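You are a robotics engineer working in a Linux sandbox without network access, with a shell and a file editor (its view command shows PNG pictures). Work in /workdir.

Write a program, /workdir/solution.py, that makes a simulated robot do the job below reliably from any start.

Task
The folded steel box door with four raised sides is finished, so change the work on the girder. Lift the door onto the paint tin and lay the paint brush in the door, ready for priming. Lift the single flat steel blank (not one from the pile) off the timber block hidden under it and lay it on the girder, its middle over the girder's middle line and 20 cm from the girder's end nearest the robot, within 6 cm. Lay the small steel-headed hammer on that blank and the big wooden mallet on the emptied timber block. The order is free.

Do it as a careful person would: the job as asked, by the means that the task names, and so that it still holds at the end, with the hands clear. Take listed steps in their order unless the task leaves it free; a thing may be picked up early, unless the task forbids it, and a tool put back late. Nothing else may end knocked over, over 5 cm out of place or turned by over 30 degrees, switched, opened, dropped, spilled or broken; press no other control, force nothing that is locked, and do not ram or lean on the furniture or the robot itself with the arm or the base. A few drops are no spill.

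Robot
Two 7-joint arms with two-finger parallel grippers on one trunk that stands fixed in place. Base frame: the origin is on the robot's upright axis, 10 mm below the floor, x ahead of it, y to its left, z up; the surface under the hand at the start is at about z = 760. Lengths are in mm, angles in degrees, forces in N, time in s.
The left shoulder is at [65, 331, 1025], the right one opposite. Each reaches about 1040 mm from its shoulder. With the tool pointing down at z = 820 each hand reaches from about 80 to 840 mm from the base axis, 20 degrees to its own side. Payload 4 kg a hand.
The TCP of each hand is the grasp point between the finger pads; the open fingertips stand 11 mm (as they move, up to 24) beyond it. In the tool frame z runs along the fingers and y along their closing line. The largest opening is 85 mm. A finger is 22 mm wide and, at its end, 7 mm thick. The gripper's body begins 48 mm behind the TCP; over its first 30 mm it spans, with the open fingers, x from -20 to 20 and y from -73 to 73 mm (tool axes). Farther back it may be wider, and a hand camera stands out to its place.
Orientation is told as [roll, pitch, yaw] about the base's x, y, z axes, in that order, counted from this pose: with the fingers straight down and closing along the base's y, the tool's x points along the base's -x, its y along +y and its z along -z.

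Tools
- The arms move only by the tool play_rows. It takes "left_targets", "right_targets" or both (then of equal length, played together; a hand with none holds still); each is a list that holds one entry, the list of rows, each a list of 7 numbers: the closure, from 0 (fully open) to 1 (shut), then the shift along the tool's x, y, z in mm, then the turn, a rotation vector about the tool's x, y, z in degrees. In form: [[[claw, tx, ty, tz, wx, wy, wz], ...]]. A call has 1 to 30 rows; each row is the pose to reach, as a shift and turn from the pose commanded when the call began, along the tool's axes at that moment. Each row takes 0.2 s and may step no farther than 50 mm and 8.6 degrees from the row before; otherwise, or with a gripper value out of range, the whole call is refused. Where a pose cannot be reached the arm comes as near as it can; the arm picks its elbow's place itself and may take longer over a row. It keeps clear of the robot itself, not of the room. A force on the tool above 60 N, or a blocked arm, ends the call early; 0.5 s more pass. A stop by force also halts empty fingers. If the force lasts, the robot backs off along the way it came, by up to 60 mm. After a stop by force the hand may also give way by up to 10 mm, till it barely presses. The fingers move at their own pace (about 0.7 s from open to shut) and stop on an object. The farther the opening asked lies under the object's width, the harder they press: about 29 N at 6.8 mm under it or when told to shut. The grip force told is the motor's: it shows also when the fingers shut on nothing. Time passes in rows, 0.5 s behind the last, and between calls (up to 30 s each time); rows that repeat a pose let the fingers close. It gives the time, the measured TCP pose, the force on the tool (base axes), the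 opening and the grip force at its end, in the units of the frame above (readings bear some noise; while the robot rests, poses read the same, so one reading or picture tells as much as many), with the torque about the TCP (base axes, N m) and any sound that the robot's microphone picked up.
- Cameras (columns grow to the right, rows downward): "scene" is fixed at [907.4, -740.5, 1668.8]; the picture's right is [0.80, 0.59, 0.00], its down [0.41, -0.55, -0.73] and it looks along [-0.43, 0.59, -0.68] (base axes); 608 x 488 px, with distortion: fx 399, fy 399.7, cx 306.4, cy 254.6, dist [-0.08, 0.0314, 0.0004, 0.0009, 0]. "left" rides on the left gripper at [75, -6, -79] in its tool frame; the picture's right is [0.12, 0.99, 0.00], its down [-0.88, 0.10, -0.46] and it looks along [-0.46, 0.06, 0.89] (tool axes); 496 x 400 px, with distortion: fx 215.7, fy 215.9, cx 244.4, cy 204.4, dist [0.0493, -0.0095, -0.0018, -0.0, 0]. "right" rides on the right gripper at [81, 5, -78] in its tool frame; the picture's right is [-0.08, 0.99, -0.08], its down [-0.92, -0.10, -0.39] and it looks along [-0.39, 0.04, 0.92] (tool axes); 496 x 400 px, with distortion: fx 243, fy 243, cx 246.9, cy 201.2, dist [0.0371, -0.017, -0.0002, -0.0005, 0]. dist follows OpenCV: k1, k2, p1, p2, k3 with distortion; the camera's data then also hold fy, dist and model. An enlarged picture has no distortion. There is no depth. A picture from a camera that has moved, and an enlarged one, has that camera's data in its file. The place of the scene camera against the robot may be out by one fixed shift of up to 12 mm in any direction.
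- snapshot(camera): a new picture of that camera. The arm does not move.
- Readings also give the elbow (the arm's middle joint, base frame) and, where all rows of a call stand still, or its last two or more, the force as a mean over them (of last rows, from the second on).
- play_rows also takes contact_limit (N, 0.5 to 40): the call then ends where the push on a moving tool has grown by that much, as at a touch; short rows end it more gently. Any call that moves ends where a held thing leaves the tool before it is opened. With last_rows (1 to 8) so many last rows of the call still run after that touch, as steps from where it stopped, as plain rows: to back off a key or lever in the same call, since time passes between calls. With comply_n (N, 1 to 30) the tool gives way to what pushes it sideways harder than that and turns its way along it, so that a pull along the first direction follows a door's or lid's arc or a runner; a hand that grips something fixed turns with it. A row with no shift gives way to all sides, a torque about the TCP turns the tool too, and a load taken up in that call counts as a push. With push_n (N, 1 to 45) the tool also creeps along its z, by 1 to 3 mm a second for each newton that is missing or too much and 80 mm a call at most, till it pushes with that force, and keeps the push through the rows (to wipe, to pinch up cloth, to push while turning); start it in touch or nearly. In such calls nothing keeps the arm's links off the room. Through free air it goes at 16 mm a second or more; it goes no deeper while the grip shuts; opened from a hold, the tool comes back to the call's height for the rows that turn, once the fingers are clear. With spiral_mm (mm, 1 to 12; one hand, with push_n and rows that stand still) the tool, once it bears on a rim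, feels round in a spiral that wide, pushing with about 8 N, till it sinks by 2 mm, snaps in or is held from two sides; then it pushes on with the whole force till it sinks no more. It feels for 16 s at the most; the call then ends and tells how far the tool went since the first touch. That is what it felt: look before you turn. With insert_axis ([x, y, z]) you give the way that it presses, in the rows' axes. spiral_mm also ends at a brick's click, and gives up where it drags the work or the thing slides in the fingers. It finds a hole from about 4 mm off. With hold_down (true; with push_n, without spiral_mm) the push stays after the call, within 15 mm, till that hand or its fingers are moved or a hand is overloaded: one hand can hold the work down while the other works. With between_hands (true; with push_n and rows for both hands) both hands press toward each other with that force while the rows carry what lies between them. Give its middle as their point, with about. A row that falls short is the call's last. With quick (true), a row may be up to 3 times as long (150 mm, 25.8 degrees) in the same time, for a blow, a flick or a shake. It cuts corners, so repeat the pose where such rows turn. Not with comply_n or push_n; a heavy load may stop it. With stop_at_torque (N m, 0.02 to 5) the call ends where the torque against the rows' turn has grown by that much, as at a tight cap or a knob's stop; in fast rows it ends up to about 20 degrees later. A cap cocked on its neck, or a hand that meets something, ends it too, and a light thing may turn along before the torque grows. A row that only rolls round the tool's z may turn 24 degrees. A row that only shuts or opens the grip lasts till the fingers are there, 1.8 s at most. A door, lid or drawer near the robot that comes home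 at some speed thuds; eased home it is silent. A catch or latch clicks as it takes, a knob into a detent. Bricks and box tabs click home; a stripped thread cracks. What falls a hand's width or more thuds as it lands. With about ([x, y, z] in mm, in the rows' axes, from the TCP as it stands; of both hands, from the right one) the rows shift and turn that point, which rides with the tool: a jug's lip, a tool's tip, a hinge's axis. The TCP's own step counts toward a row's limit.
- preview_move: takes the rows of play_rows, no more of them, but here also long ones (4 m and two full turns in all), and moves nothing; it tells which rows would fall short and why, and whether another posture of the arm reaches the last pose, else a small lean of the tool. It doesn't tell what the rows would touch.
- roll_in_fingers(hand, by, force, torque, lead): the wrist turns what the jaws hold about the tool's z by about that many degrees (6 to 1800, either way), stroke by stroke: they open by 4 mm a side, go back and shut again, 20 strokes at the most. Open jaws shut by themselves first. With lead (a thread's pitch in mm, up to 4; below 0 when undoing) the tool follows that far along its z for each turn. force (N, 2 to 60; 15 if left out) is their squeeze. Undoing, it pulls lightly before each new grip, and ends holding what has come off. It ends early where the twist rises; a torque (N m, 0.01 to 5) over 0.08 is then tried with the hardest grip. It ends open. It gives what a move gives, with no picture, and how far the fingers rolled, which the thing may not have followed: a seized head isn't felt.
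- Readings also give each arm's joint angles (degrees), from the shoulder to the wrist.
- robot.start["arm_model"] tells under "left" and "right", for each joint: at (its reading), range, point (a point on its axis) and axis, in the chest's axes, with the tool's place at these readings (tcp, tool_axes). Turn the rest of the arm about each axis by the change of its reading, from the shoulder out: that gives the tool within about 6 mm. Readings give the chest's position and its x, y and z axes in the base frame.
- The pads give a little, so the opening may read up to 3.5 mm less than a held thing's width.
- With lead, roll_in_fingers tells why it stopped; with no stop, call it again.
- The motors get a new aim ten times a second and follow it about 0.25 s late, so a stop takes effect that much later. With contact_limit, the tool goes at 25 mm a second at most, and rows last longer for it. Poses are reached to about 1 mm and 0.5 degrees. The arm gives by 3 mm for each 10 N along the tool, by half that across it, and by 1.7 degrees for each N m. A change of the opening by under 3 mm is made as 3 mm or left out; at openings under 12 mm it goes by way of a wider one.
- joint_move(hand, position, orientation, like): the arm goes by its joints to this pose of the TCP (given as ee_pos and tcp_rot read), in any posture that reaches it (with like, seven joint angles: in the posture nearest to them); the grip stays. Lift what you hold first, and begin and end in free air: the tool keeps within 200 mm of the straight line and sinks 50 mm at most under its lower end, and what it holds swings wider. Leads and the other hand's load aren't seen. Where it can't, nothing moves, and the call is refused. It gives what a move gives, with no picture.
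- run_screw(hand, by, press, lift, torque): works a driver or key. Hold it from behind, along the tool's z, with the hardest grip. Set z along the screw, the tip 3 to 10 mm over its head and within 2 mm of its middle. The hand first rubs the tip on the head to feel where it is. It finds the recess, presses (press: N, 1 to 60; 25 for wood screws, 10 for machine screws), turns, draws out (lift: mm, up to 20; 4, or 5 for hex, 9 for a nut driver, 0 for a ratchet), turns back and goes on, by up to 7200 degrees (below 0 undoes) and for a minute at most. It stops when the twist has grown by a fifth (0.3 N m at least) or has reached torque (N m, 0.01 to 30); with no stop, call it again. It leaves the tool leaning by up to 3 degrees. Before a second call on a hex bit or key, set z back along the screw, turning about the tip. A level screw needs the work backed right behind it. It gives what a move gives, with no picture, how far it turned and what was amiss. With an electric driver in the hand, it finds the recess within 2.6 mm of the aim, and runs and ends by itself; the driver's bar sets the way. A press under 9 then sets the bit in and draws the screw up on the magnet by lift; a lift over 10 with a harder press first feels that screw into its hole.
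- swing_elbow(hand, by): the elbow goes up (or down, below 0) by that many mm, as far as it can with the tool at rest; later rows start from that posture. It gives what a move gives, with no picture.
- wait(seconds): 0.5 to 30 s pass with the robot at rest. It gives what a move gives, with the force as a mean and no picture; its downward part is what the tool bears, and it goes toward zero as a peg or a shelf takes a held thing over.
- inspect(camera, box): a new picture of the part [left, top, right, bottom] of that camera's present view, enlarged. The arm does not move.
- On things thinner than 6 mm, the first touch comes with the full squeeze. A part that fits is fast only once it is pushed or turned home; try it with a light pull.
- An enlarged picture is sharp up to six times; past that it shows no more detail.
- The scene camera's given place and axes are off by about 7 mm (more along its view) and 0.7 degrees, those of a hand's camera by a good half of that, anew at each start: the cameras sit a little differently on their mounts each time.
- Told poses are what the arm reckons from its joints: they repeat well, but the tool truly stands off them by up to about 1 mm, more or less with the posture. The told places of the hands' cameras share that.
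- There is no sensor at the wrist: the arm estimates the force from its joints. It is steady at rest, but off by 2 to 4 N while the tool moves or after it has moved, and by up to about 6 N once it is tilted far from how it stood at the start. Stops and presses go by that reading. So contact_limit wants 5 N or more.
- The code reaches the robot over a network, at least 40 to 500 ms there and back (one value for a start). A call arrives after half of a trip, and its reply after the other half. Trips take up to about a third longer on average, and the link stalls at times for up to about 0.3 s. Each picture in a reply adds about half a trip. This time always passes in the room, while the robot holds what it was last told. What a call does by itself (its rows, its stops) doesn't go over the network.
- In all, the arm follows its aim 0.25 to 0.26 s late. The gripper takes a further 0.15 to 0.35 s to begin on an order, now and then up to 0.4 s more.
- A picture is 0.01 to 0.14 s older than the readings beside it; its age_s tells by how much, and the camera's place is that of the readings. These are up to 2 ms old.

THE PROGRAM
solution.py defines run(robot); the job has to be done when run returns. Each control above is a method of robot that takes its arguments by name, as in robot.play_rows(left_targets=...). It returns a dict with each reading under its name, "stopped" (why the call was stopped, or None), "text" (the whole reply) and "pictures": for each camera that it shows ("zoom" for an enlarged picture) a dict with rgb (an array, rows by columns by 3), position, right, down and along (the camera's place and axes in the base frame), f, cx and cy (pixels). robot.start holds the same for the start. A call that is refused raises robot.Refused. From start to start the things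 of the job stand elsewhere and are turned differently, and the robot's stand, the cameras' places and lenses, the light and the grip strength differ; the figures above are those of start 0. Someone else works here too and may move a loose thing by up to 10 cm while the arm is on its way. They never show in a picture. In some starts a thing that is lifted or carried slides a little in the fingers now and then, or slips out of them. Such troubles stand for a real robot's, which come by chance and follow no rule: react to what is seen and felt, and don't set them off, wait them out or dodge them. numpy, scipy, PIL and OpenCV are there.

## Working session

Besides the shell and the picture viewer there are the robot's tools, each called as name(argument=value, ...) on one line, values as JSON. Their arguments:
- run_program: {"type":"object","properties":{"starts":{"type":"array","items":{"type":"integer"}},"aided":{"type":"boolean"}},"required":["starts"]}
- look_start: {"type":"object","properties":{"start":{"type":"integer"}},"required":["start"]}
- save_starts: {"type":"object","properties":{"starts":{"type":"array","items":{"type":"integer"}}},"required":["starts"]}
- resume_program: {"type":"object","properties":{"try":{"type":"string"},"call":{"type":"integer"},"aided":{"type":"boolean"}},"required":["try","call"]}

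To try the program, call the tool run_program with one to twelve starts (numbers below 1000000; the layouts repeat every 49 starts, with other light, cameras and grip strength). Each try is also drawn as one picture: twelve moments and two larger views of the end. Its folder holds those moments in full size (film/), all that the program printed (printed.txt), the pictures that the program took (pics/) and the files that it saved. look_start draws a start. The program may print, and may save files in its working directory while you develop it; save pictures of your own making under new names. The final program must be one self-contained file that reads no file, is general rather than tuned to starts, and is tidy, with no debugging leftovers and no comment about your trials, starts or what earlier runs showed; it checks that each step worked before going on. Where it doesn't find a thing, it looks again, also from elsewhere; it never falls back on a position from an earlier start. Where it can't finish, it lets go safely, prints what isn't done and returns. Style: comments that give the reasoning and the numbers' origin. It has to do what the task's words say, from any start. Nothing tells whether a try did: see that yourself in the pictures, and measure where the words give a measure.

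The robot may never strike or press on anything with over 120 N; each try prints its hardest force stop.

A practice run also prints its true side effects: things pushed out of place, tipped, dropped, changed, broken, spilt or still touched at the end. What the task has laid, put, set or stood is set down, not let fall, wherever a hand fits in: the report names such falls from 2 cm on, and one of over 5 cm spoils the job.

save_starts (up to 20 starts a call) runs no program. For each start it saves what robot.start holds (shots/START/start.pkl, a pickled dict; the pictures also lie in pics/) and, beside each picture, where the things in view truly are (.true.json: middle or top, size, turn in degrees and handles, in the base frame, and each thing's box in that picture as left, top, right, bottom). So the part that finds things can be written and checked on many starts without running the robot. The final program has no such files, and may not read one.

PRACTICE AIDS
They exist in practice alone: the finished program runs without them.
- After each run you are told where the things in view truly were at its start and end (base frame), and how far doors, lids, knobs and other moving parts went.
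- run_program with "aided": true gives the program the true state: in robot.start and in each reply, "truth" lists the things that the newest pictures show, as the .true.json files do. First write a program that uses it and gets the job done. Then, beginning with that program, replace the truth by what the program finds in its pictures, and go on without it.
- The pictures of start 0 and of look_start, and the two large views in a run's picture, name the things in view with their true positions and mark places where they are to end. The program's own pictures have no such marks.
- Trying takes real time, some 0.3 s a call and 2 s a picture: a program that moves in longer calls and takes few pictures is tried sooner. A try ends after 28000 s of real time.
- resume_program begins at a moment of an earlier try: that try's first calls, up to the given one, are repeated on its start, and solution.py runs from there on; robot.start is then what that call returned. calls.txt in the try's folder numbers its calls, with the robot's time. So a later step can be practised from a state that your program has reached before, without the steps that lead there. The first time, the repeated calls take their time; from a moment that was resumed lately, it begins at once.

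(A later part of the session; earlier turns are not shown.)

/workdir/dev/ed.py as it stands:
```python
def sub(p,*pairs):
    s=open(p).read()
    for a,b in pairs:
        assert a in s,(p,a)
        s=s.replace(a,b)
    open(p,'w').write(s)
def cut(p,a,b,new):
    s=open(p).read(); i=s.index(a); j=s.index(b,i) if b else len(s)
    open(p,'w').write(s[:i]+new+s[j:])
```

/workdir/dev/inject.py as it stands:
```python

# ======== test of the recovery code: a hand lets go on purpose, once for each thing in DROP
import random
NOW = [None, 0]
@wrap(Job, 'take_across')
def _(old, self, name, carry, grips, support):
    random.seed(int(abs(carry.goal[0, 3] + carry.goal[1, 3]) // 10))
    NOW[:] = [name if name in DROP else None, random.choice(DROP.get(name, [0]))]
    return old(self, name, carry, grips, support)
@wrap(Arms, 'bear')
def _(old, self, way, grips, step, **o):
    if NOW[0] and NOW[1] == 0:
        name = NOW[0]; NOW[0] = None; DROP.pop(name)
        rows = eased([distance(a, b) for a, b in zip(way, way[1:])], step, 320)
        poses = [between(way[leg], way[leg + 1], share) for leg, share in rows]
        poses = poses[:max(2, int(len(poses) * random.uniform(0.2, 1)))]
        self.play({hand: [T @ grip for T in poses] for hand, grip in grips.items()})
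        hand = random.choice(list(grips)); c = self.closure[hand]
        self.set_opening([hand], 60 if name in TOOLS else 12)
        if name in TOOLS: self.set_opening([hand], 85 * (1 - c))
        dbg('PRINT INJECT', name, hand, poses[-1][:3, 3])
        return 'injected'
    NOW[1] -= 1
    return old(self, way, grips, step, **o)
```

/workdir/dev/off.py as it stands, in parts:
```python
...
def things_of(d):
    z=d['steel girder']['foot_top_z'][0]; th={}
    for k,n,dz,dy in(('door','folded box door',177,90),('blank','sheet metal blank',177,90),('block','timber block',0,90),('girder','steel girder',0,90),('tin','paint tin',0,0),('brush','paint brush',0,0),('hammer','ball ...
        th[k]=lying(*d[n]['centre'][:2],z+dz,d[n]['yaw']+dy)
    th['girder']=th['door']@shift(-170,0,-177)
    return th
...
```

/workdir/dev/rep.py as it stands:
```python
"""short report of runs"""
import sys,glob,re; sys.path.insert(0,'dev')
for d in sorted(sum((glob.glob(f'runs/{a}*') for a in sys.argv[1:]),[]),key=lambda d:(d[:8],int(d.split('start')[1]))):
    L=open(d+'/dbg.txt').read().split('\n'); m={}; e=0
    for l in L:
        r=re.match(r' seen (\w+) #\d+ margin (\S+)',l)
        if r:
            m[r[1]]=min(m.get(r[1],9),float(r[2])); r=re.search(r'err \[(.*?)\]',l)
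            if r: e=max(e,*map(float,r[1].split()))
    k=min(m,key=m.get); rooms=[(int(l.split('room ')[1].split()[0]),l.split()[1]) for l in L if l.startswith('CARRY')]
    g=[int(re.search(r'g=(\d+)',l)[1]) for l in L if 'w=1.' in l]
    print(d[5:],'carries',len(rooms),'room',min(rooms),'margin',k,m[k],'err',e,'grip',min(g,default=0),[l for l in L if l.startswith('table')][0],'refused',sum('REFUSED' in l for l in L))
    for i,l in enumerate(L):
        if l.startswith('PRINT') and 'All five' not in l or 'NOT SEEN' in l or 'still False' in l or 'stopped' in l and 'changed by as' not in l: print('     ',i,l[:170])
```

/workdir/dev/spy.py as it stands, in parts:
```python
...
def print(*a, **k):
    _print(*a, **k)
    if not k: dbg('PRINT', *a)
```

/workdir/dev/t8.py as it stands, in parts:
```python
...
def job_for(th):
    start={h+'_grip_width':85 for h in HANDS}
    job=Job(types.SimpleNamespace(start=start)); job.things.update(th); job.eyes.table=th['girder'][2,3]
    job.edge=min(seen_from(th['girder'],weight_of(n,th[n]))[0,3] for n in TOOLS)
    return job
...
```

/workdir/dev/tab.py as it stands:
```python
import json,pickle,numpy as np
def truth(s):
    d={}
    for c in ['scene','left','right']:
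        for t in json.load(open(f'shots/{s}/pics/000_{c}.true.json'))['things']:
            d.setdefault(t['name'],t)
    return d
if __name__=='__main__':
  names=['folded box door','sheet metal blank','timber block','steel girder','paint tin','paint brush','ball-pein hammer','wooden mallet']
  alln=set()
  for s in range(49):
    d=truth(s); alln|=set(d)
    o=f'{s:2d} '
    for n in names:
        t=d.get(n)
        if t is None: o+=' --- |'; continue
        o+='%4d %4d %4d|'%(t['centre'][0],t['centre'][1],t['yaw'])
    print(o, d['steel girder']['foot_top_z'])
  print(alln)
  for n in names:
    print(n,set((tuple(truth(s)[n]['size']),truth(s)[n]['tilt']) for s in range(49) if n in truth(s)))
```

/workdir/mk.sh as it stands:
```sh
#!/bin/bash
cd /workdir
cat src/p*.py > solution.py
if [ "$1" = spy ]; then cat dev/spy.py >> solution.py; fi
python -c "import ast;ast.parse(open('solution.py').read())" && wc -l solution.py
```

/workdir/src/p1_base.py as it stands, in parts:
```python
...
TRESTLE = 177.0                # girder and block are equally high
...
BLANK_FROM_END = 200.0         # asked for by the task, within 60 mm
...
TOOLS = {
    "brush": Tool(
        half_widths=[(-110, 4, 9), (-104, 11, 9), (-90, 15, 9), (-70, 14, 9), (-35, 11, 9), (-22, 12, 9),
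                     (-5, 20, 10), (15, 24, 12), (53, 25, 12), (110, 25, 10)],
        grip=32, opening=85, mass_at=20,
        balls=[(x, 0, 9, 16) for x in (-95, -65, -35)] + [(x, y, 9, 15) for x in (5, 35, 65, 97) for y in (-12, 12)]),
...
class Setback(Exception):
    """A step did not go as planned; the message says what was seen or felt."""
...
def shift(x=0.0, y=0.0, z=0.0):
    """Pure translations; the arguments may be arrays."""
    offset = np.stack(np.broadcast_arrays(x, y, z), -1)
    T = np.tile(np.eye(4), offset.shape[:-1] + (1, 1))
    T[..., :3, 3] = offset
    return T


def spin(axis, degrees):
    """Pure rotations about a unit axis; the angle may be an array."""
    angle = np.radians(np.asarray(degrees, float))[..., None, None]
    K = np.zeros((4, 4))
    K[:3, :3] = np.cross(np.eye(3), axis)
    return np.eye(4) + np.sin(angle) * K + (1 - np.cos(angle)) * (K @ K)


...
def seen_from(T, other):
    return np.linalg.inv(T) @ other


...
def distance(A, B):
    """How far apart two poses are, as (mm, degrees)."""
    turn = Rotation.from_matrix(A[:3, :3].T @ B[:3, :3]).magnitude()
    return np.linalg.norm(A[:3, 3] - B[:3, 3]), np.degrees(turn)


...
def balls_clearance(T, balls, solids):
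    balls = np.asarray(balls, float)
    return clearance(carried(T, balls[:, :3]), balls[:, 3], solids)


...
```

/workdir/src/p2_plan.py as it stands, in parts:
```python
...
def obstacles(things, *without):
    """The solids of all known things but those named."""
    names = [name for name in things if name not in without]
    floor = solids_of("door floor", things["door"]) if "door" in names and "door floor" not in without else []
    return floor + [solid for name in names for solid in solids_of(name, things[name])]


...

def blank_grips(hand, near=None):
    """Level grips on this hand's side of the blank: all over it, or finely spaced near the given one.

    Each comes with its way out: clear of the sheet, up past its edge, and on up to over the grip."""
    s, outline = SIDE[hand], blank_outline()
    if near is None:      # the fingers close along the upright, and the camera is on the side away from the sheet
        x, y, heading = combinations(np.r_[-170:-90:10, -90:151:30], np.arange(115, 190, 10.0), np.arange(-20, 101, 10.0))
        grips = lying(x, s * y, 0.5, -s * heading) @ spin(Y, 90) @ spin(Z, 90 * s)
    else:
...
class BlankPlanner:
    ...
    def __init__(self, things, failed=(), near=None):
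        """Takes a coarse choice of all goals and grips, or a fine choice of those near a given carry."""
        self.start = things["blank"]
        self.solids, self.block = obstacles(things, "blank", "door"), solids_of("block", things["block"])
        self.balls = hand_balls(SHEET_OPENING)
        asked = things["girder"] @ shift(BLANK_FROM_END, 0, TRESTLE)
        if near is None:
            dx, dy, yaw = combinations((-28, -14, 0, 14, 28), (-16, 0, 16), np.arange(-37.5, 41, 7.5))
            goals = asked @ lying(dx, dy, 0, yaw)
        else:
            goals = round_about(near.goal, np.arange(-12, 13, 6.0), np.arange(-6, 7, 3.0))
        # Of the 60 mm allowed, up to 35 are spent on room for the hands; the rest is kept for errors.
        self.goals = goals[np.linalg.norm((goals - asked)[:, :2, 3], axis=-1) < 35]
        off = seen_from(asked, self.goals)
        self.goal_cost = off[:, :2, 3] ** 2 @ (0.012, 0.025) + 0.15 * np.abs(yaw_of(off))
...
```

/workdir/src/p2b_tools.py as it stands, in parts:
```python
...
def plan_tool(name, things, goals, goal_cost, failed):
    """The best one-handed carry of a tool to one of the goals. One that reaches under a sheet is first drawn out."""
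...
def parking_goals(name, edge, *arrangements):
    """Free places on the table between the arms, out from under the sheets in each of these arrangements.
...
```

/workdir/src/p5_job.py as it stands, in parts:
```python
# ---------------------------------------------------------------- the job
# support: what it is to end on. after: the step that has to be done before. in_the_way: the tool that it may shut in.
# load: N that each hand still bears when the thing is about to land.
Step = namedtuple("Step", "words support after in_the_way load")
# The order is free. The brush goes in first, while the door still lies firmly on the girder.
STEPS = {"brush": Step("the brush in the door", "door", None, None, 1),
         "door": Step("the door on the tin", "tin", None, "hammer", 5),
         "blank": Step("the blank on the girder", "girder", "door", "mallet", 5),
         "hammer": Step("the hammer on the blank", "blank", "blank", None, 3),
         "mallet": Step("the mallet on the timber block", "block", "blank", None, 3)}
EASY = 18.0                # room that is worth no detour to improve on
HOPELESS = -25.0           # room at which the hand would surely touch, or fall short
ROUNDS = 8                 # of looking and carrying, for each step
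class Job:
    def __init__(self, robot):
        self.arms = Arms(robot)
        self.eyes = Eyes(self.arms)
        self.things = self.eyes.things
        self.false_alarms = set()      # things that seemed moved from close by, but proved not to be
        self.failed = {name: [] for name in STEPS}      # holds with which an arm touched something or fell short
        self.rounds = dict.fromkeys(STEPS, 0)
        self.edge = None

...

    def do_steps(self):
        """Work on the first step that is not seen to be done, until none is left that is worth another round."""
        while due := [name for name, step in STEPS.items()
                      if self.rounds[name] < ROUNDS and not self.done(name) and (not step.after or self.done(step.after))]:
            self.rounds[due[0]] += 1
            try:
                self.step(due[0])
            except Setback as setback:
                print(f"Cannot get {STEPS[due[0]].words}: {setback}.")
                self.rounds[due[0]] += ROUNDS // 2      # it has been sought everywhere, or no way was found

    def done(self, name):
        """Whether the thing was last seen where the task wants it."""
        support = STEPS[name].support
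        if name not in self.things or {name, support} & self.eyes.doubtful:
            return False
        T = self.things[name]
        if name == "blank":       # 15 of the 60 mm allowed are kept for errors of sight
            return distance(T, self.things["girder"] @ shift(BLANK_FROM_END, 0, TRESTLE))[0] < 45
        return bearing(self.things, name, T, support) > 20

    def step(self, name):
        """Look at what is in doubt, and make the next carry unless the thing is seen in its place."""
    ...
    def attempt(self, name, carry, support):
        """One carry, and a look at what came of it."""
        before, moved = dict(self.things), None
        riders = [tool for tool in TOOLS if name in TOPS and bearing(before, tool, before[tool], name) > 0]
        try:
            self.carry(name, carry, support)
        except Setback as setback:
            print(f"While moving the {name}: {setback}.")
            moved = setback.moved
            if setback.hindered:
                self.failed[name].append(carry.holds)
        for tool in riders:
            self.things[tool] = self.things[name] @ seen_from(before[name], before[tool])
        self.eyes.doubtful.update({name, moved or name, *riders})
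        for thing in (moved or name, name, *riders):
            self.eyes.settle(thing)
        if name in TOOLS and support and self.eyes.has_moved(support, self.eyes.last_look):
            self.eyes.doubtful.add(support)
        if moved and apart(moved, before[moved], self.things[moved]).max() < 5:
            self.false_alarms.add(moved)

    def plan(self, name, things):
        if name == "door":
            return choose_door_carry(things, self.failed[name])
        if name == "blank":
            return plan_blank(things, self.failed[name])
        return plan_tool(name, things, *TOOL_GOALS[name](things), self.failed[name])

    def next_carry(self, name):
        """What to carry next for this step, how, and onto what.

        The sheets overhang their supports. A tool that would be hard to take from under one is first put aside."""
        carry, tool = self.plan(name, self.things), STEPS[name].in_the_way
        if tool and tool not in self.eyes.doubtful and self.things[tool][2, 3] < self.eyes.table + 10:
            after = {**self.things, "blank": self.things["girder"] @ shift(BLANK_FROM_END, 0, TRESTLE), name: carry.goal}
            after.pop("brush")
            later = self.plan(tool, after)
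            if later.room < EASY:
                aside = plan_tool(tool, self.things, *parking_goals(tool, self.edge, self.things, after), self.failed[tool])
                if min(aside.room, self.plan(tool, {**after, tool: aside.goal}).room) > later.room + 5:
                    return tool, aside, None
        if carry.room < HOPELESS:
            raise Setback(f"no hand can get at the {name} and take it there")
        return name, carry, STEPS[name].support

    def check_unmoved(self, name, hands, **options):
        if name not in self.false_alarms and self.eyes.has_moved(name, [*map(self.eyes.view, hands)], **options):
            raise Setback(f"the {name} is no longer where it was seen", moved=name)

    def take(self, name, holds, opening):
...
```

run_program(starts=[139,145,146,151], aided=true)

```text
start 139: the program ran to its end; ended at 822 s after 304 calls; force stops 0; side effects: mallet was dropped, not set down; hammer was dropped, not set down; ball-pein hammer was let fall 33 cm into its place; wooden mallet was let fall 29 cm into its place; picture: runs/031_start139/film.png
truly, at the start (base frame, mm): folded box door middle [712.0, 256.0, 918.0], turned -86.0 degrees; paint tin middle [783.0, -273.0, 819.0], turned 51.0 degrees; paint brush middle [406.0, 196.0, 749.0], turned 78.0 degrees; sheet metal blank middle [583.0, 626.0, 918.0], turned -86.0 degrees; steel girder middle [1345.0, 309.0, 829.0], turned -86.0 degrees; ball-pein hammer middle [395.0, -193.0, 752.0], turned -99.0 degrees; wooden mallet middle [357.0, 547.0, 772.0], turned -80.0 degrees; timber block middle [583.0, 626.0, 829.0], turned -86.0 degrees; lock end hem of the folded box door middle [544.0, 243.0, 958.0], turned to 172.0 degrees (shut 0.0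, open 90.0); lock end flange of the folded box door middle [543.0, 243.0, 941.0], turned to 90.0 degrees (shut 0.0, open 90.0); right side hem of the seventh blank middle [598.0, 436.0, 918.0], turned to 0.0 degrees (shut 0.0, open 90.0); lock end hem of the seventh blank middle [363.0, 609.0, 918.0], turned to 0.0 degrees (shut 0.0, open 90.0); right side flange of the seventh blank middle [595.0, 466.0, 918.0], turned to 0.0 degrees (shut 0.0, open 90.0); lock end flange of the seventh blank middle [392.0, 611.0, 918.0], turned to 0.0 degrees (shut 0.0, open 90.0); right side hem of the folded box door middle [723.0, 118.0, 958.0], turned to 172.0 degrees (shut 0.0, open 90.0); right side flange of the folded box door middle [723.0, 118.0, 941.0], turned to 90.0 degrees (shut 0.0, open 90.0)
truly, at the end (base frame, mm): folded box door middle [782.0, -273.0, 899.0], turned -86.0 degrees; paint tin middle [783.0, -273.0, 819.0], turned 51.0 degrees; paint brush middle [782.0, -275.0, 908.0], turned 35.0 degrees; sheet metal blank middle [753.0, 264.0, 918.0], turned -82.0 degrees; steel girder middle [1345.0, 309.0, 829.0], turned -86.0 degrees; ball-pein hammer middle [696.0, -2.0, 752.0], turned 140.0 degrees; wooden mallet middle [352.0, 627.0, 794.0], turned -60.0 degrees; timber block middle [583.0, 626.0, 829.0], turned -86.0 degrees; lock end hem of the seventh blank middle [534.0, 233.0, 918.0], turned to -0.0 degrees (shut 0.0, open 90.0); lock end hem of the folded box door middle [615.0, -287.0, 939.0], turned to 172.0 degrees (shut 0.0, open 90.0); lock end flange of the folded box door middle [614.0, -287.0, 922.0], turned to 90.0 degrees (shut 0.0, open 90.0); lock end flange of the seventh blank middle [563.0, 237.0, 918.0], turned to -0.0 degrees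 (shut 0.0, open 90.0)
truly, parts that move: lock end hem of the folded box door turns from 0 (shut) to 90 (open) degrees: 172 at the start, 172 to 172 on the way, 172 at the end; lock end flange of the folded box door turns from 0 (shut) to 90 (open) degrees: 90 at the start, 90 to 90 on the way, 90 at the end; right side hem of the seventh blank turns from 0 (shut) to 90 (open) degrees: 0 at the start, 0 to 0 on the way, -0 at the end; lock end hem of the seventh blank turns from 0 (shut) to 90 (open) degrees: 0 at the start, 0 to 0 on the way, -0 at the end; right side flange of the seventh blank turns from 0 (shut) to 90 (open) degrees: 0 at the start, 0 to 0 on the way, 0 at the end; lock end flange of the seventh blank turns from 0 (shut) to 90 (open) degrees: 0 at the start, 0 to 0 on the way, -0 at the end; right side hem of the folded box door turns from 0 (shut) to 90 (open) degrees: 172 at the start, 172 to 172.1 on the way, 172.1 at the end; right side flange of the folded box door turns from 0 (shut) to 90 (open) degrees: 90 at the start, 89.9 to 90 on the way, 89.9 at the end
While moving the brush: the brush is no longer where it was seen.
While moving the hammer: it slipped out of the fingers.
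Cannot get the hammer on the blank: no hand can get at the hammer and take it there.
Cannot get the hammer on the blank: no hand can get at the hammer and take it there.
While moving the mallet: it slipped out of the fingers.
Cannot get the mallet on the timber block: the mallet was not found.
Cannot get the mallet on the timber block: the mallet was not found.
Not done: the hammer on the blank; the mallet on the timber block.

start 145: the program ran to its end; ended at 699 s after 258 calls; force stops 0; side effects: none; picture: runs/031_start145/film.png
truly, at the start (base frame, mm): folded box door middle [787.0, 59.0, 937.0], turned -96.0 degrees; paint tin middle [676.0, -449.0, 838.0], turned -161.0 degrees; paint brush middle [434.0, -69.0, 767.0], turned -24.0 degrees; sheet metal blank middle [727.0, 446.0, 937.0], turned -96.0 degrees; steel girder middle [1419.0, -3.0, 848.0], turned -96.0 degrees; ball-pein hammer middle [360.0, -308.0, 771.0], turned -78.0 degrees; wooden mallet middle [481.0, 508.0, 791.0], turned -98.0 degrees; timber block middle [727.0, 446.0, 848.0], turned -96.0 degrees; lock end hem of the folded box door middle [620.0, 76.0, 977.0], turned to 172.0 degrees (shut 0.0, open 90.0); lock end flange of the folded box door middle [619.0, 76.0, 959.0], turned to 90.0 degrees (shut 0.0, open 90.0); lock end hem of the seventh blank middle [507.0, 469.0, 937.0], turned to 0.0 degrees (shut 0.0, open 90.0); lock end flange of the seventh blank middle [536.0, 466.0, 937.0], turned to 0.0 degrees (shut 0.0, open 90.0); right side hem of the seventh blank middle [707.0, 257.0, 937.0], turned to 0.0 degrees (shut 0.0, open 90.0); right side flange of the seventh blank middle [710.0, 286.0, 937.0], turned to 0.0 degrees (shut 0.0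, open 90.0); right side hem of the folded box door middle [773.0, -78.0, 977.0], turned to 172.0 degrees (shut 0.0, open 90.0); right side flange of the folded box door middle [773.0, -79.0, 959.0], turned to 90.0 degrees (shut 0.0, open 90.0)
truly, at the end (base frame, mm): folded box door middle [678.0, -448.0, 918.0], turned -96.0 degrees; paint brush middle [678.0, -450.0, 927.0], turned -21.0 degrees; sheet metal blank middle [823.0, 59.0, 937.0], turned -99.0 degrees; steel girder middle [1419.0, -3.0, 848.0], turned -96.0 degrees; ball-pein hammer middle [774.0, 68.0, 949.0], turned -21.0 degrees; wooden mallet middle [639.0, 452.0, 956.0], turned -14.0 degrees; timber block middle [727.0, 446.0, 848.0], turned -96.0 degrees; lock end hem of the folded box door middle [511.0, -430.0, 958.0], turned to 172.0 degrees (shut 0.0, open 90.0); lock end flange of the folded box door middle [510.0, -430.0, 940.0], turned to 90.0 degrees (shut 0.0, open 90.0); right side hem of the folded box door middle [664.0, -585.0, 958.0], turned to 172.0 degrees (shut 0.0, open 90.0); right side flange of the folded box door middle [664.0, -585.0, 940.0], turned to 90.0 degrees (shut 0.0, open 90.0)
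truly, parts that move: lock end hem of the folded box door turns from 0 (shut) to 90 (open) degrees: 172 at the start, 172 to 172 on the way, 172 at the end; lock end flange of the folded box door turns from 0 (shut) to 90 (open) degrees: 90 at the start, 90 to 90 on the way, 90 at the end; lock end hem of the seventh blank turns from 0 (shut) to 90 (open) degrees: 0 at the start, 0 to 0 on the way, -0 at the end; lock end flange of the seventh blank turns from 0 (shut) to 90 (open) degrees: 0 at the start, 0 to 0 on the way, -0 at the end; right side hem of the seventh blank turns from 0 (shut) to 90 (open) degrees: 0 at the start, 0 to 0 on the way, -0 at the end; right side flange of the seventh blank turns from 0 (shut) to 90 (open) degrees: 0 at the start, 0 to 0 on the way, 0 at the end; right side hem of the folded box door turns from 0 (shut) to 90 (open) degrees: 172 at the start, 172 to 172 on the way, 172 at the end; right side flange of the folded box door turns from 0 (shut) to 90 (open) degrees: 90 at the start, 90 to 90 on the way, 90 at the end
While moving the hammer: it slipped out of the fingers.
While moving the mallet: it slipped out of the fingers.
All five things are seen in their places.

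start 146: the program ran to its end; ended at 639 s after 228 calls; force stops 0; side effects: none; picture: runs/031_start146/film.png
truly, at the start (base frame, mm): folded box door middle [698.0, -94.0, 926.0], turned -94.0 degrees; paint tin middle [821.0, -464.0, 827.0], turned -34.0 degrees; paint brush middle [282.0, -245.0, 756.0], turned -91.0 degrees; sheet metal blank middle [626.0, 292.0, 926.0], turned -94.0 degrees; steel girder middle [1332.0, -136.0, 836.0], turned -94.0 degrees; ball-pein hammer middle [400.0, -460.0, 759.0], turned 160.0 degrees; wooden mallet middle [392.0, 352.0, 780.0], turned -90.0 degrees; timber block middle [626.0, 292.0, 836.0], turned -94.0 degrees; lock end hem of the folded box door middle [531.0, -82.0, 966.0], turned to 172.0 degrees (shut 0.0, open 90.0); lock end flange of the seventh blank middle [434.0, 306.0, 926.0], turned to 0.0 degrees (shut 0.0, open 90.0); lock end hem of the seventh blank middle [405.0, 308.0, 926.0], turned to 0.0 degrees (shut 0.0, open 90.0); lock end flange of the folded box door middle [530.0, -82.0, 948.0], turned to 90.0 degrees (shut 0.0, open 90.0); right side flange of the seventh blank middle [614.0, 131.0, 926.0], turned to 0.0 degrees (shut 0.0, open 90.0); right side hem of the seventh blank middle [612.0, 102.0, 926.0], turned to 0.0 degrees (shut 0.0, open 90.0); right side hem of the folded box door middle [688.0, -232.0, 966.0], turned to 172.0 degrees (shut 0.0, open 90.0); left side hem of the folded box door middle [708.0, 43.0, 966.0], turned to 172.0 degrees (shut 0.0, open 90.0)
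truly, at the end (base frame, mm): folded box door middle [823.0, -483.0, 907.0], turned -89.0 degrees; paint brush middle [819.0, -479.0, 916.0], turned -62.0 degrees; sheet metal blank middle [729.0, -103.0, 926.0], turned -82.0 degrees; steel girder middle [1332.0, -136.0, 836.0], turned -94.0 degrees; ball-pein hammer middle [665.0, -88.0, 938.0], turned -169.0 degrees; wooden mallet middle [839.0, 230.0, 780.0], turned -137.0 degrees; timber block middle [625.0, 295.0, 836.0], turned -94.0 degrees; lock end hem of the folded box door middle [654.0, -485.0, 947.0], turned to 172.0 degrees (shut 0.0, open 90.0); lock end flange of the folded box door middle [654.0, -485.0, 929.0], turned to 90.0 degrees (shut 0.0, open 90.0)
truly, parts that move: lock end hem of the folded box door turns from 0 (shut) to 90 (open) degrees: 172 at the start, 172 to 172 on the way, 172 at the end; lock end flange of the seventh blank turns from 0 (shut) to 90 (open) degrees: 0 at the start, 0 to 0 on the way, -0 at the end; lock end hem of the seventh blank turns from 0 (shut) to 90 (open) degrees: 0 at the start, 0 to 0 on the way, -0 at the end; lock end flange of the folded box door turns from 0 (shut) to 90 (open) degrees: 90 at the start, 90 to 90 on the way, 90 at the end; right side flange of the seventh blank turns from 0 (shut) to 90 (open) degrees: 0 at the start, 0 to 0 on the way, 0 at the end; right side hem of the seventh blank turns from 0 (shut) to 90 (open) degrees: 0 at the start, 0 to 0 on the way, -0 at the end; right side hem of the folded box door turns from 0 (shut) to 90 (open) degrees: 172 at the start, 172 to 172.1 on the way, 172.1 at the end; left side hem of the folded box door turns from 0 (shut) to 90 (open) degrees: 172 at the start, 172 to 172 on the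 way, 172 at the end
While moving the hammer: it slipped out of the fingers.
While moving the mallet: it slipped out of the fingers.
Cannot get the mallet on the timber block: no hand can get at the mallet and take it there.
Cannot get the mallet on the timber block: no hand can get at the mallet and take it there.
Not done: the mallet on the timber block.

start 151: the program ran to its end; ended at 796 s after 274 calls; force stops 0; side effects: none; picture: runs/031_start151/film.png
truly, at the start (base frame, mm): folded box door middle [756.0, -63.0, 925.0], turned -92.0 degrees; paint tin middle [769.0, -494.0, 826.0], turned -3.0 degrees; paint brush middle [368.0, -140.0, 756.0], turned 115.0 degrees; sheet metal blank middle [668.0, 319.0, 925.0], turned -92.0 degrees; steel girder middle [1391.0, -79.0, 836.0], turned -92.0 degrees; ball-pein hammer middle [417.0, -490.0, 759.0], turned -146.0 degrees; wooden mallet middle [291.0, 238.0, 779.0], turned -93.0 degrees; timber block middle [668.0, 319.0, 836.0], turned -92.0 degrees; lock end hem of the seventh blank middle [448.0, 326.0, 925.0], turned to 0.0 degrees (shut 0.0, open 90.0); lock end flange of the seventh blank middle [477.0, 325.0, 925.0], turned to 0.0 degrees (shut 0.0, open 90.0); lock end hem of the folded box door middle [588.0, -58.0, 965.0], turned to 172.0 degrees (shut 0.0, open 90.0); lock end flange of the folded box door middle [588.0, -58.0, 948.0], turned to 90.0 degrees (shut 0.0, open 90.0); right side hem of the seventh blank middle [662.0, 129.0, 925.0], turned to 0.0 degrees (shut 0.0, open 90.0); right side flange of the seventh blank middle [663.0, 158.0, 925.0], turned to 0.0 degrees (shut 0.0, open 90.0); left side hem of the folded box door middle [761.0, 75.0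, 965.0], turned to 172.0 degrees (shut 0.0, open 90.0)
truly, at the end (base frame, mm): folded box door middle [769.0, -494.0, 906.0], turned -115.0 degrees; paint tin middle [769.0, -494.0, 826.0], turned -3.0 degrees; paint brush middle [766.0, -493.0, 915.0], turned 140.0 degrees; sheet metal blank middle [792.0, -61.0, 925.0], turned -87.0 degrees; steel girder middle [1391.0, -79.0, 836.0], turned -92.0 degrees; ball-pein hammer middle [780.0, -49.0, 937.0], turned -152.0 degrees; wooden mallet middle [580.0, 316.0, 944.0], turned -9.0 degrees; timber block middle [668.0, 319.0, 836.0], turned -92.0 degrees; lock end hem of the folded box door middle [617.0, -422.0, 946.0], turned to 172.0 degrees (shut 0.0, open 90.0); lock end flange of the folded box door middle [616.0, -422.0, 929.0], turned to 90.0 degrees (shut 0.0, open 90.0); right side hem of the folded box door middle [710.0, -619.0, 946.0], turned to 172.1 degrees (shut 0.0, open 90.0); right side flange of the folded box door middle [710.0, -619.0, 929.0], turned to 90.0 degrees (shut 0.0, open 90.0)
truly, parts that move: lock end hem of the seventh blank turns from 0 (shut) to 90 (open) degrees: 0 at the start, 0 to 0 on the way, -0 at the end; lock end flange of the seventh blank turns from 0 (shut) to 90 (open) degrees: 0 at the start, 0 to 0 on the way, -0 at the end; lock end hem of the folded box door turns from 0 (shut) to 90 (open) degrees: 172 at the start, 172 to 172 on the way, 172 at the end; lock end flange of the folded box door turns from 0 (shut) to 90 (open) degrees: 90 at the start, 90 to 90 on the way, 90 at the end; right side hem of the seventh blank turns from 0 (shut) to 90 (open) degrees: 0 at the start, 0 to 0 on the way, -0 at the end; right side flange of the seventh blank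 turns from 0 (shut) to 90 (open) degrees: 0 at the start, 0 to 0 on the way, 0 at the end; left side hem of the folded box door turns from 0 (shut) to 90 (open) degrees: 172 at the start, 172 to 172.1 on the way, 172.1 at the end; left side flange of the seventh blank turns from 0 (shut) to 90 (open) degrees: -0 at the start, -0 to -0 on the way, 0 at the end
While moving the hammer: it slipped out of the fingers.
While moving the mallet: the mallet is no longer where it was seen.
While moving the mallet: it slipped out of the fingers.
All five things are seen in their places.
```

```bash
cd /workdir && export OMP_NUM_THREADS=1; ./mk.sh; python dev/rep.py 031
```

```text
1721 solution.py
031_start139 carries 6 room (43, 'blank') margin mallet -0.22 err 292.0 grip 29 table 739.9 740.0 refused 0
      11 PRINT While moving the brush: the brush is no longer where it was seen.
      69 PRINT !! 159 heard thud
      70 PRINT INJECT hammer left [ 591.    65.5 1084.9]
      71 PRINT While moving the hammer: it slipped out of the fingers.
      76 PRINT Cannot get the hammer on the blank: no hand can get at the hammer and take it there.
      77 PRINT Cannot get the hammer on the blank: no hand can get at the hammer and take it there.
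      83 PRINT !! 187 heard thud
      84 PRINT INJECT mallet left [ 357.1  547.2 1045.2]
      85 PRINT While moving the mallet: it slipped out of the fingers.
      90  NOT SEEN mallet 50
      95  NOT SEEN mallet 64
      96 PRINT Cannot get the mallet on the timber block: the mallet was not found.
      100  NOT SEEN mallet 68
      105  NOT SEEN mallet 82
      106 PRINT Cannot get the mallet on the timber block: the mallet was not found.
      113 PRINT Not done: the hammer on the blank; the mallet on the timber block.
031_start145 carries 7 room (38, 'hammer') margin tin 0.15 err 2.0 grip 25 table 758.9 759.0 refused 0
      61 PRINT !! 147 heard thud
      62 PRINT INJECT hammer left [ 361.  -305.8 1034.9]
      63 PRINT While moving the hammer: it slipped out of the fingers.
      83 PRINT !! 199 heard thud
      84 PRINT INJECT mallet left [ 553.9  469.5 1083.9]
      85 PRINT While moving the mallet: it slipped out of the fingers.
031_start146 carries 6 room (29, 'blank') margin mallet 0.08 err 2.0 grip 24 table 748.4 748.0 refused 0
      62 PRINT !! 150 heard thud
      63 PRINT INJECT hammer right [ 485.2 -341.5 1093.4]
      64 PRINT While moving the hammer: it slipped out of the fingers.
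      84 PRINT !! 199 heard thud
      85 PRINT INJECT mallet left [ 577.8  291.  1073.4]
      86 PRINT While moving the mallet: it slipped out of the fingers.
      97 PRINT Cannot get the mallet on the timber block: no hand can get at the mallet and take it there.
      98 PRINT Cannot get the mallet on the timber block: no hand can get at the mallet and take it there.
      107 PRINT Not done: the mallet on the timber block.
031_start151 carries 8 room (36, 'blank') margin tin 0.15 err 3.0 grip 30 table 746.9 747.0 refused 0
      62 PRINT !! 150 heard thud
      63 PRINT INJECT hammer right [ 513.4 -373.8 1091.9]
      64 PRINT While moving the hammer: it slipped out of the fingers.
      84 PRINT While moving the mallet: the mallet is no longer where it was seen.
      89 PRINT !! 215 heard thud
      90 PRINT INJECT mallet left [290.  240.5 993.1]
      91 PRINT While moving the mallet: it slipped out of the fingers.
```

```bash
cd /workdir && export OMP_NUM_THREADS=1
cat dev/t8.py; grep -h -B1 -A2 "no longer where\|did not shut" runs/0{18,25,26,27,30,31}*/dbg.txt | grep "truth moved" | cut -c1-110
```

```text
"""whole job planned offline on true layouts"""
import sys; sys.path.insert(0,'dev')
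import off,glob,time,types
from tab import truth
for f in sorted(glob.glob('src/p*.py')): exec(compile(open(f).read(),f,'exec'))
def job_for(th):
    start={h+'_grip_width':85 for h in HANDS}
    job=Job(types.SimpleNamespace(start=start)); job.things.update(th); job.eyes.table=th['girder'][2,3]
    job.edge=min(seen_from(th['girder'],weight_of(n,th[n]))[0,3] for n in TOOLS)
    return job
def plan_all(job):
    o='';low=99
    for step in STEPS:
        for _ in range(3):
            try: n,c,sup=job.next_carry(step)
            except Setback as e: o+=f' | {step} HOPELESS'; low=-99; break
            o+=' | %s%s %s %.0f'%('' if sup else 'PARK ',n[:2],''.join(h[0] for h in c.holds) if n in TOOLS else '',c.room); low=min(low,c.room)
            if n in TOOLS and distance(c.way[1],c.way[2])[0]>1: o+=' d%.0f,%.0f'%tuple(seen_from(c.way[0],c.way[2])[:2,3]+.01)
            if n=='door': job.things['brush']=c.goal@seen_from(job.things['door'],job.things['brush']); o+=' s%.0f'%distance(c.goal,c.way[-1])[0]
            job.things[n]=lying(*c.goal[:2,3],(c.goal@shift(MALLET_HEAD))[2,3],yaw_of(c.goal))
            if sup: break
    return low,o
if __name__=='__main__':
    for s in [int(a) for a in sys.argv[1:]] or range(49):
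        t=time.time(); low,o=plan_all(job_for(off.things_of(truth(s)))); print(s,'%.0fs'%(time.time()-t),o,flush=True)
   truth moved paint brush [377.0, 5.0, 766.0] [425.0, 49.0, 766.0] -170.0 0
   truth moved paint brush [396.0, -139.0, 755.0] [403.0, -116.0, 755.0] -78.0 0
   truth moved paint brush [359.0, 2.0, 752.0] [403.0, -76.0, 752.0] 160.0 0
   truth moved paint brush [387.0, 2.0, 755.0] [390.0, -13.0, 755.0] 132.0 0
   truth moved paint brush [311.0, 147.0, 768.0] [310.0, 126.0, 768.0] -90.0 0
```

```bash
cd /workdir && for d in runs/0{16,18,25,26,27,30,31}*; do awk -v d=${d:5} '/^CARRY/{c=$2} /truth moved/{ if (match($0,/\[[^]]*\] \[[^]]*\]/)) { s=substr($0,RSTART,RLENGTH); gsub(/[][,]/,"",s); split(s,a," "); dx=a[4]-a[1]; dy=a[5]-a[2]; r=sqrt(dx*dx+dy*dy); if (a[3]==a[6] && r>12) printf "%s line %d during %s: %s %s by %d,%d\n", d,NR,c,$3,$4,dx,dy } }' $d/dbg.txt; done | grep -v "mallet by -\?[0-9]\?[0-9],-\?[0-9]$" | head -50
```

```text
016_start42 line 58 during blank: sheet metal by 104,-359
016_start43 line 31 during hammer: ball-pein hammer by 2,287
016_start59 line 58 during blank: sheet metal by 111,-385
016_start68 line 57 during blank: sheet metal by 115,-384
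016_start69 line 57 during blank: sheet metal by 163,-352
016_start86 line 57 during blank: sheet metal by 113,-368
018_start100 line 60 during blank: sheet metal by 106,-384
018_start101 line 33 during hammer: ball-pein hammer by -111,193
018_start101 line 76 during blank: sheet metal by 167,-364
018_start103 line 13 during brush: paint brush by 48,44
018_start103 line 22 during brush: folded box by 230,-71
018_start103 line 27 during brush: folded box by 26,-4
018_start103 line 267 during blank: sheet metal by 104,-382
018_start104 line 10 during brush: paint brush by 47,-84
018_start104 line 67 during blank: sheet metal by 149,-375
018_start105 line 98 during blank: sheet metal by 128,-383
018_start106 line 59 during blank: sheet metal by 167,-366
018_start109 line 59 during blank: sheet metal by 165,-361
018_start110 line 61 during blank: sheet metal by 148,-371
018_start92 line 33 during hammer: ball-pein hammer by 1,287
018_start92 line 74 during blank: sheet metal by 132,-385
018_start99 line 65 during blank: sheet metal by 133,-374
025_start111 line 56 during blank: sheet metal by 110,-390
025_start112 line 56 during blank: sheet metal by 147,-380
025_start114 line 24 during hammer: ball-pein hammer by -75,196
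025_start114 line 65 during blank: sheet metal by 181,-355
025_start115 line 56 during blank: sheet metal by 118,-387
025_start116 line 57 during blank: sheet metal by 115,-384
025_start119 line 10 during brush: paint brush by 68,-14
025_start119 line 32 during hammer: ball-pein hammer by -77,382
025_start119 line 75 during blank: sheet metal by 155,-369
025_start120 line 24 during hammer: ball-pein hammer by -83,336
025_start120 line 66 during blank: sheet metal by 176,-363
025_start121 line 56 during blank: sheet metal by 166,-371
025_start123 line 58 during blank: sheet metal by 188,-345
025_start149 line 57 during blank: sheet metal by 116,-380
026_start125 line 56 during blank: sheet metal by 159,-371
026_start126 line 10 during brush: paint brush by 23,68
026_start126 line 13 during brush: paint brush by 7,23
026_start126 line 68 during blank: sheet metal by 106,-385
026_start128 line 24 during hammer: ball-pein hammer by -106,223
026_start128 line 65 during blank: sheet metal by 95,-392
026_start129 line 24 during hammer: ball-pein hammer by -23,448
026_start129 line 65 during blank: sheet metal by 115,-385
026_start130 line 56 during blank: sheet metal by 124,-385
026_start131 line 57 during blank: sheet metal by 98,-389
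026_start132 line 84 during blank: sheet metal by 173,-364
026_start133 line 24 during hammer: ball-pein hammer by -55,363
026_start133 line 65 during blank: sheet metal by 124,-381
026_start134 line 56 during blank: sheet metal by 117,-389
```

```bash
cd /workdir && for d in runs/0{16,18,25,26,27,30,31}*; do grep -B4 -A3 "PRINT While moving the \(hammer\|mallet\|door\): the .* no longer" $d/dbg.txt | grep "truth moved\|confirm\|PRINT" | cut -c1-120 | sed "s/^/${d:5} /"; done | head -50
```

```text
016_start68   confirm hammer #33 fit 0.67 share 0.58 in_sight 0.77 [1. 0. 0.]
016_start68   confirm hammer #34 fit 0.58 share 0.79 in_sight 0.71 [16.  0.  0.]
016_start68 PRINT While moving the hammer: the hammer is no longer where it was seen.
016_start86   confirm mallet #40 fit 0.42 share 0.39 in_sight 0.60 [2. 1. 1.]
016_start86   confirm mallet #41 fit 0.32 share 0.52 in_sight 0.37 [3. 1. 0.]
016_start86 PRINT While moving the mallet: the mallet is no longer where it was seen.
018_start103   confirm door #25 fit 0.14 share 0.60 in_sight 0.12 [7. 8. 6.]
018_start103 PRINT While moving the door: the door is no longer where it was seen.
018_start103   confirm mallet #91 fit 0.42 share 0.38 in_sight 0.66 [6. 2. 1.]
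018_start103   confirm mallet #92 fit 0.37 share 0.55 in_sight 0.43 [2. 2. 0.]
018_start103 PRINT While moving the mallet: the mallet is no longer where it was seen.
018_start104   confirm hammer #40 fit 0.48 share 0.25 in_sight 0.98 [3. 0. 0.]
018_start104   confirm hammer #41 fit 0.33 share 0.64 in_sight 0.38 [2. 0. 1.]
018_start104 PRINT While moving the hammer: the hammer is no longer where it was seen.
018_start109   confirm mallet #42 fit 0.41 share 0.23 in_sight 0.90 [5. 2. 1.]
018_start109   confirm mallet #43 fit 0.34 share 0.54 in_sight 0.41 [2. 1. 0.]
018_start109 PRINT While moving the mallet: the mallet is no longer where it was seen.
018_start92   confirm mallet #48 fit 0.41 share 0.38 in_sight 0.66 [0. 4. 3.]
018_start92   confirm mallet #49 fit 0.35 share 0.52 in_sight 0.44 [4. 1. 1.]
018_start92 PRINT While moving the mallet: the mallet is no longer where it was seen.
027_start147   confirm hammer #39 fit 0.48 share 0.23 in_sight 0.99 [5. 2. 0.]
027_start147   confirm hammer #40 fit 0.44 share 0.69 in_sight 0.52 [1. 2. 0.]
027_start147 PRINT While moving the hammer: the hammer is no longer where it was seen.
031_start151   confirm mallet #46 fit 0.56 share 0.47 in_sight 0.70 [2. 0. 1.]
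031_start151   confirm mallet #47 fit 0.49 share 0.49 in_sight 0.59 [14.  1.  5.]
031_start151 PRINT While moving the mallet: the mallet is no longer where it was seen.
```

```bash
cd /workdir && export OMP_NUM_THREADS=1; python - <<'E'
import sys; sys.path.insert(0,'dev')
from ed import *
s=open('src/p5_job.py').read()
a=s.index('    def do_steps('); b=s.index('    def done(')
s=s[:a]+'''    def do_steps(self):
        """Work on the first step that is not seen to be done, until none is left that is worth another round."""
        self.stuck.clear()
        while name := next(filter(self.due, STEPS), None):
            self.rounds[name] += 1
            try:
                self.step(name)
            except Setback as setback:
                print(f"Cannot get {STEPS[name].words} for now: {setback}.")
                self.stuck.add(name)

    def due(self, name):
        after = STEPS[name].after
        return name not in self.stuck and self.rounds[name] < ROUNDS and not self.done(name) and (not after or self.done(after))

'''+s[b:]
a=s.index('    def next_carry('); b=s.index('    def check_unmoved(')
s=s[:a]+'''    def next_carry(self, name):
        """What to carry next for this step, how, and onto what.

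        A tool is first put aside if it would be hard to take from under a sheet that is about to overhang it, or if
        no one hand reaches both it and its goal."""
        carry, tool = self.plan(name, self.things), STEPS[name].aside
        if tool not in self.eyes.doubtful and self.things[tool][2, 3] < self.eyes.table + 10 or tool == name:
            after = self.things
            if tool != name:
                after = {**after, "blank": blank_goal(after), name: carry.goal}
                after.pop("brush")      # it rides in the door
            later = carry if tool == name else self.plan(tool, after)
            if later.room < EASY:
                aside = plan_tool(tool, self.things, *parking_goals(tool, self.edge, self.things, after), self.failed[tool])
                if min(aside.room, self.plan(tool, {**after, tool: aside.goal}).room) > max(later.room + 5, HOPELESS):
                    return tool, aside, None
        if carry.room < HOPELESS:
            raise Setback(f"no hand can get at the {name} and take it there")
        return name, carry, STEPS[name].support

'''+s[b:]
open('src/p5_job.py','w').write(s)
sub('src/p5_job.py',
("in_the_way: the tool that it may shut in.","aside: the tool to get clear first."),
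('"words support after in_the_way load"','"words support after aside load"'),
('"door", None, None, 1)','"door", None, "brush", 1)'),
('"blank", "blank", None, 3)','"blank", "blank", "hammer", 3)'),
('"block", "blank", None, 3)','"block", "blank", "mallet", 3)'),
('''        self.rounds = dict.fromkeys(STEPS, 0)
''','''        self.stuck = set()             # steps whose thing was sought everywhere in vain, or for which no way was found
        self.rounds = dict.fromkeys(STEPS, 0)
'''),
('''        for tool in riders:
            self.things[tool]''','''        if name not in TOOLS:          # a sheet that is moved may open the way, or the view
            self.stuck.clear()
        for tool in riders:
            self.things[tool]'''),
('distance(T, self.things["girder"] @ shift(BLANK_FROM_END, 0, TRESTLE))[0]','distance(T, blank_goal(self.things))[0]'))
sub('src/p2_plan.py',('''        asked = things["girder"] @ shift(BLANK_FROM_END, 0, TRESTLE)
''','''        asked = blank_goal(things)
'''),('''def blank_grips(hand''','''def blank_goal(things):
    """Where the task wants the blank's middle."""
    return things["girder"] @ shift(BLANK_FROM_END, 0, TRESTLE)


def blank_grips(hand'''))
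E
cat > dev/t10.py <<'E'
"""brush displaced by 5..10 cm or dropped along its way: room of the plans"""
exec(open('dev/t8.py').read().split("if __name__")[0])
rng=np.random.default_rng(int(sys.argv[1])); R=float(sys.argv[2])
for s in range(int(sys.argv[1]),49,2):
    th=off.things_of(truth(s)); o=''
    for k in range(4):
        job=job_for(dict(th))
        while True:
            a=rng.uniform(0,6.283); r=rng.uniform(0.5,1)*R; T=shift(r*np.cos(a),r*np.sin(a))@th['brush']@spin(Z,rng.uniform(-1,1)*(10 if R<=100 else 180))
            if balls_clearance(T,TOOLS['brush'].balls,obstacles(th,'brush'))>0 and seen_from(th['girder'],T)[0,3]>job.edge-40: break
        job.things['brush']=T
        try:
            n,c,sup=job.next_carry('brush'); o+=' %s%.0f'%('' if sup else 'P',c.room)
            if c.room<5: o+=str(seen_from(th['girder'],T)[:2,3].round())
        except Setback: o+=' X'+str(seen_from(th['girder'],T)[:2,3].round())
    print(s,o,end=' |',flush=True)
E
(python dev/t10.py 0 100 > /tmp/a0 &  python dev/t10.py 1 100 > /tmp/a1; wait); cat /tmp/a0 /tmp/a1
```

```text
0  52 49 52 52 |2  52 52 52 52 |4  55 49 55 55 |6  46 43 45 45 |8  57 55 56 55 |10  52 59 52 52 |12  56 P66 56 34 |14  P100 27 39 24 |16  26 52 52 45 |18  55 57 55 55 |20  52 52 52 52 |22  52 52 52 55 |24  49 49 49 38 |26  55 55 56 29 |28  52 52 52 52 |30  54 51 49 49 |32  52 49 49 52 |34  52 52 52 52 |36  55 55 55 55 |38  49 52 52 52 |40  49 49 49 49 |42  49 52 48 45 |44  44 45 49 49 |46  52 52 52 52 |48  55 55 50 52 |1  46 56 56 56 |3  49 55 49 56 |5  52 52 52 52 |7  14 54 55 55 |9  55 55 55 55 |11  52 52 32 52 |13  50 52 52 55 |15  50 48 59 52 |17  49 55 49 49 |19  49 49 49 49 |21  41 22 56 56 |23  49 50 50 50 |25  52 52 52 55 |27  52 32 56 56 |29  49 52 47 -7[-113.   47.] |31  55 55 55 55 |33  55 55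 55 55 |35  49 49 49 49 |37  57 43 18 33 |39  55 55 56 55 |41  58 49 56 49 |43  55 55 55 54 |45  49 49 52 52 |47  55 37 56 56 |
```

```bash
cd /workdir && export OMP_NUM_THREADS=1; python - <<'E'
import sys; sys.path.insert(0,'dev')
from ed import *
sub('src/p5_job.py',("if tool not in self.eyes.doubtful and self.things[tool][2, 3] < self.eyes.table + 10 or tool == name:","if tool not in self.eyes.doubtful and not self.done(tool):"))
sub('dev/inject.py',("DROP.pop(name)\n","COUNT[0] -= 1\n        if COUNT[0] <= 0: DROP.pop(name)\n"),("NOW = [None, 0]\n","NOW = [None, 0]; COUNT = [1]\n"),("random.seed(int(abs(carry.goal[0, 3] + carry.goal[1, 3]) // 10))","random.seed(int(abs(carry.way[0][0, 3] + carry.way[0][1, 3]) * 10))"),("random.uniform(0.2, 1)","random.uniform(0.25, 0.8)"))
E
./mk.sh spy; cat dev/inject.py >> solution.py; echo "DROP = {'brush': [1]}; COUNT[0] = 3" >> solution.py; python -c "import solution"
```

```text
1815 solution.py
```

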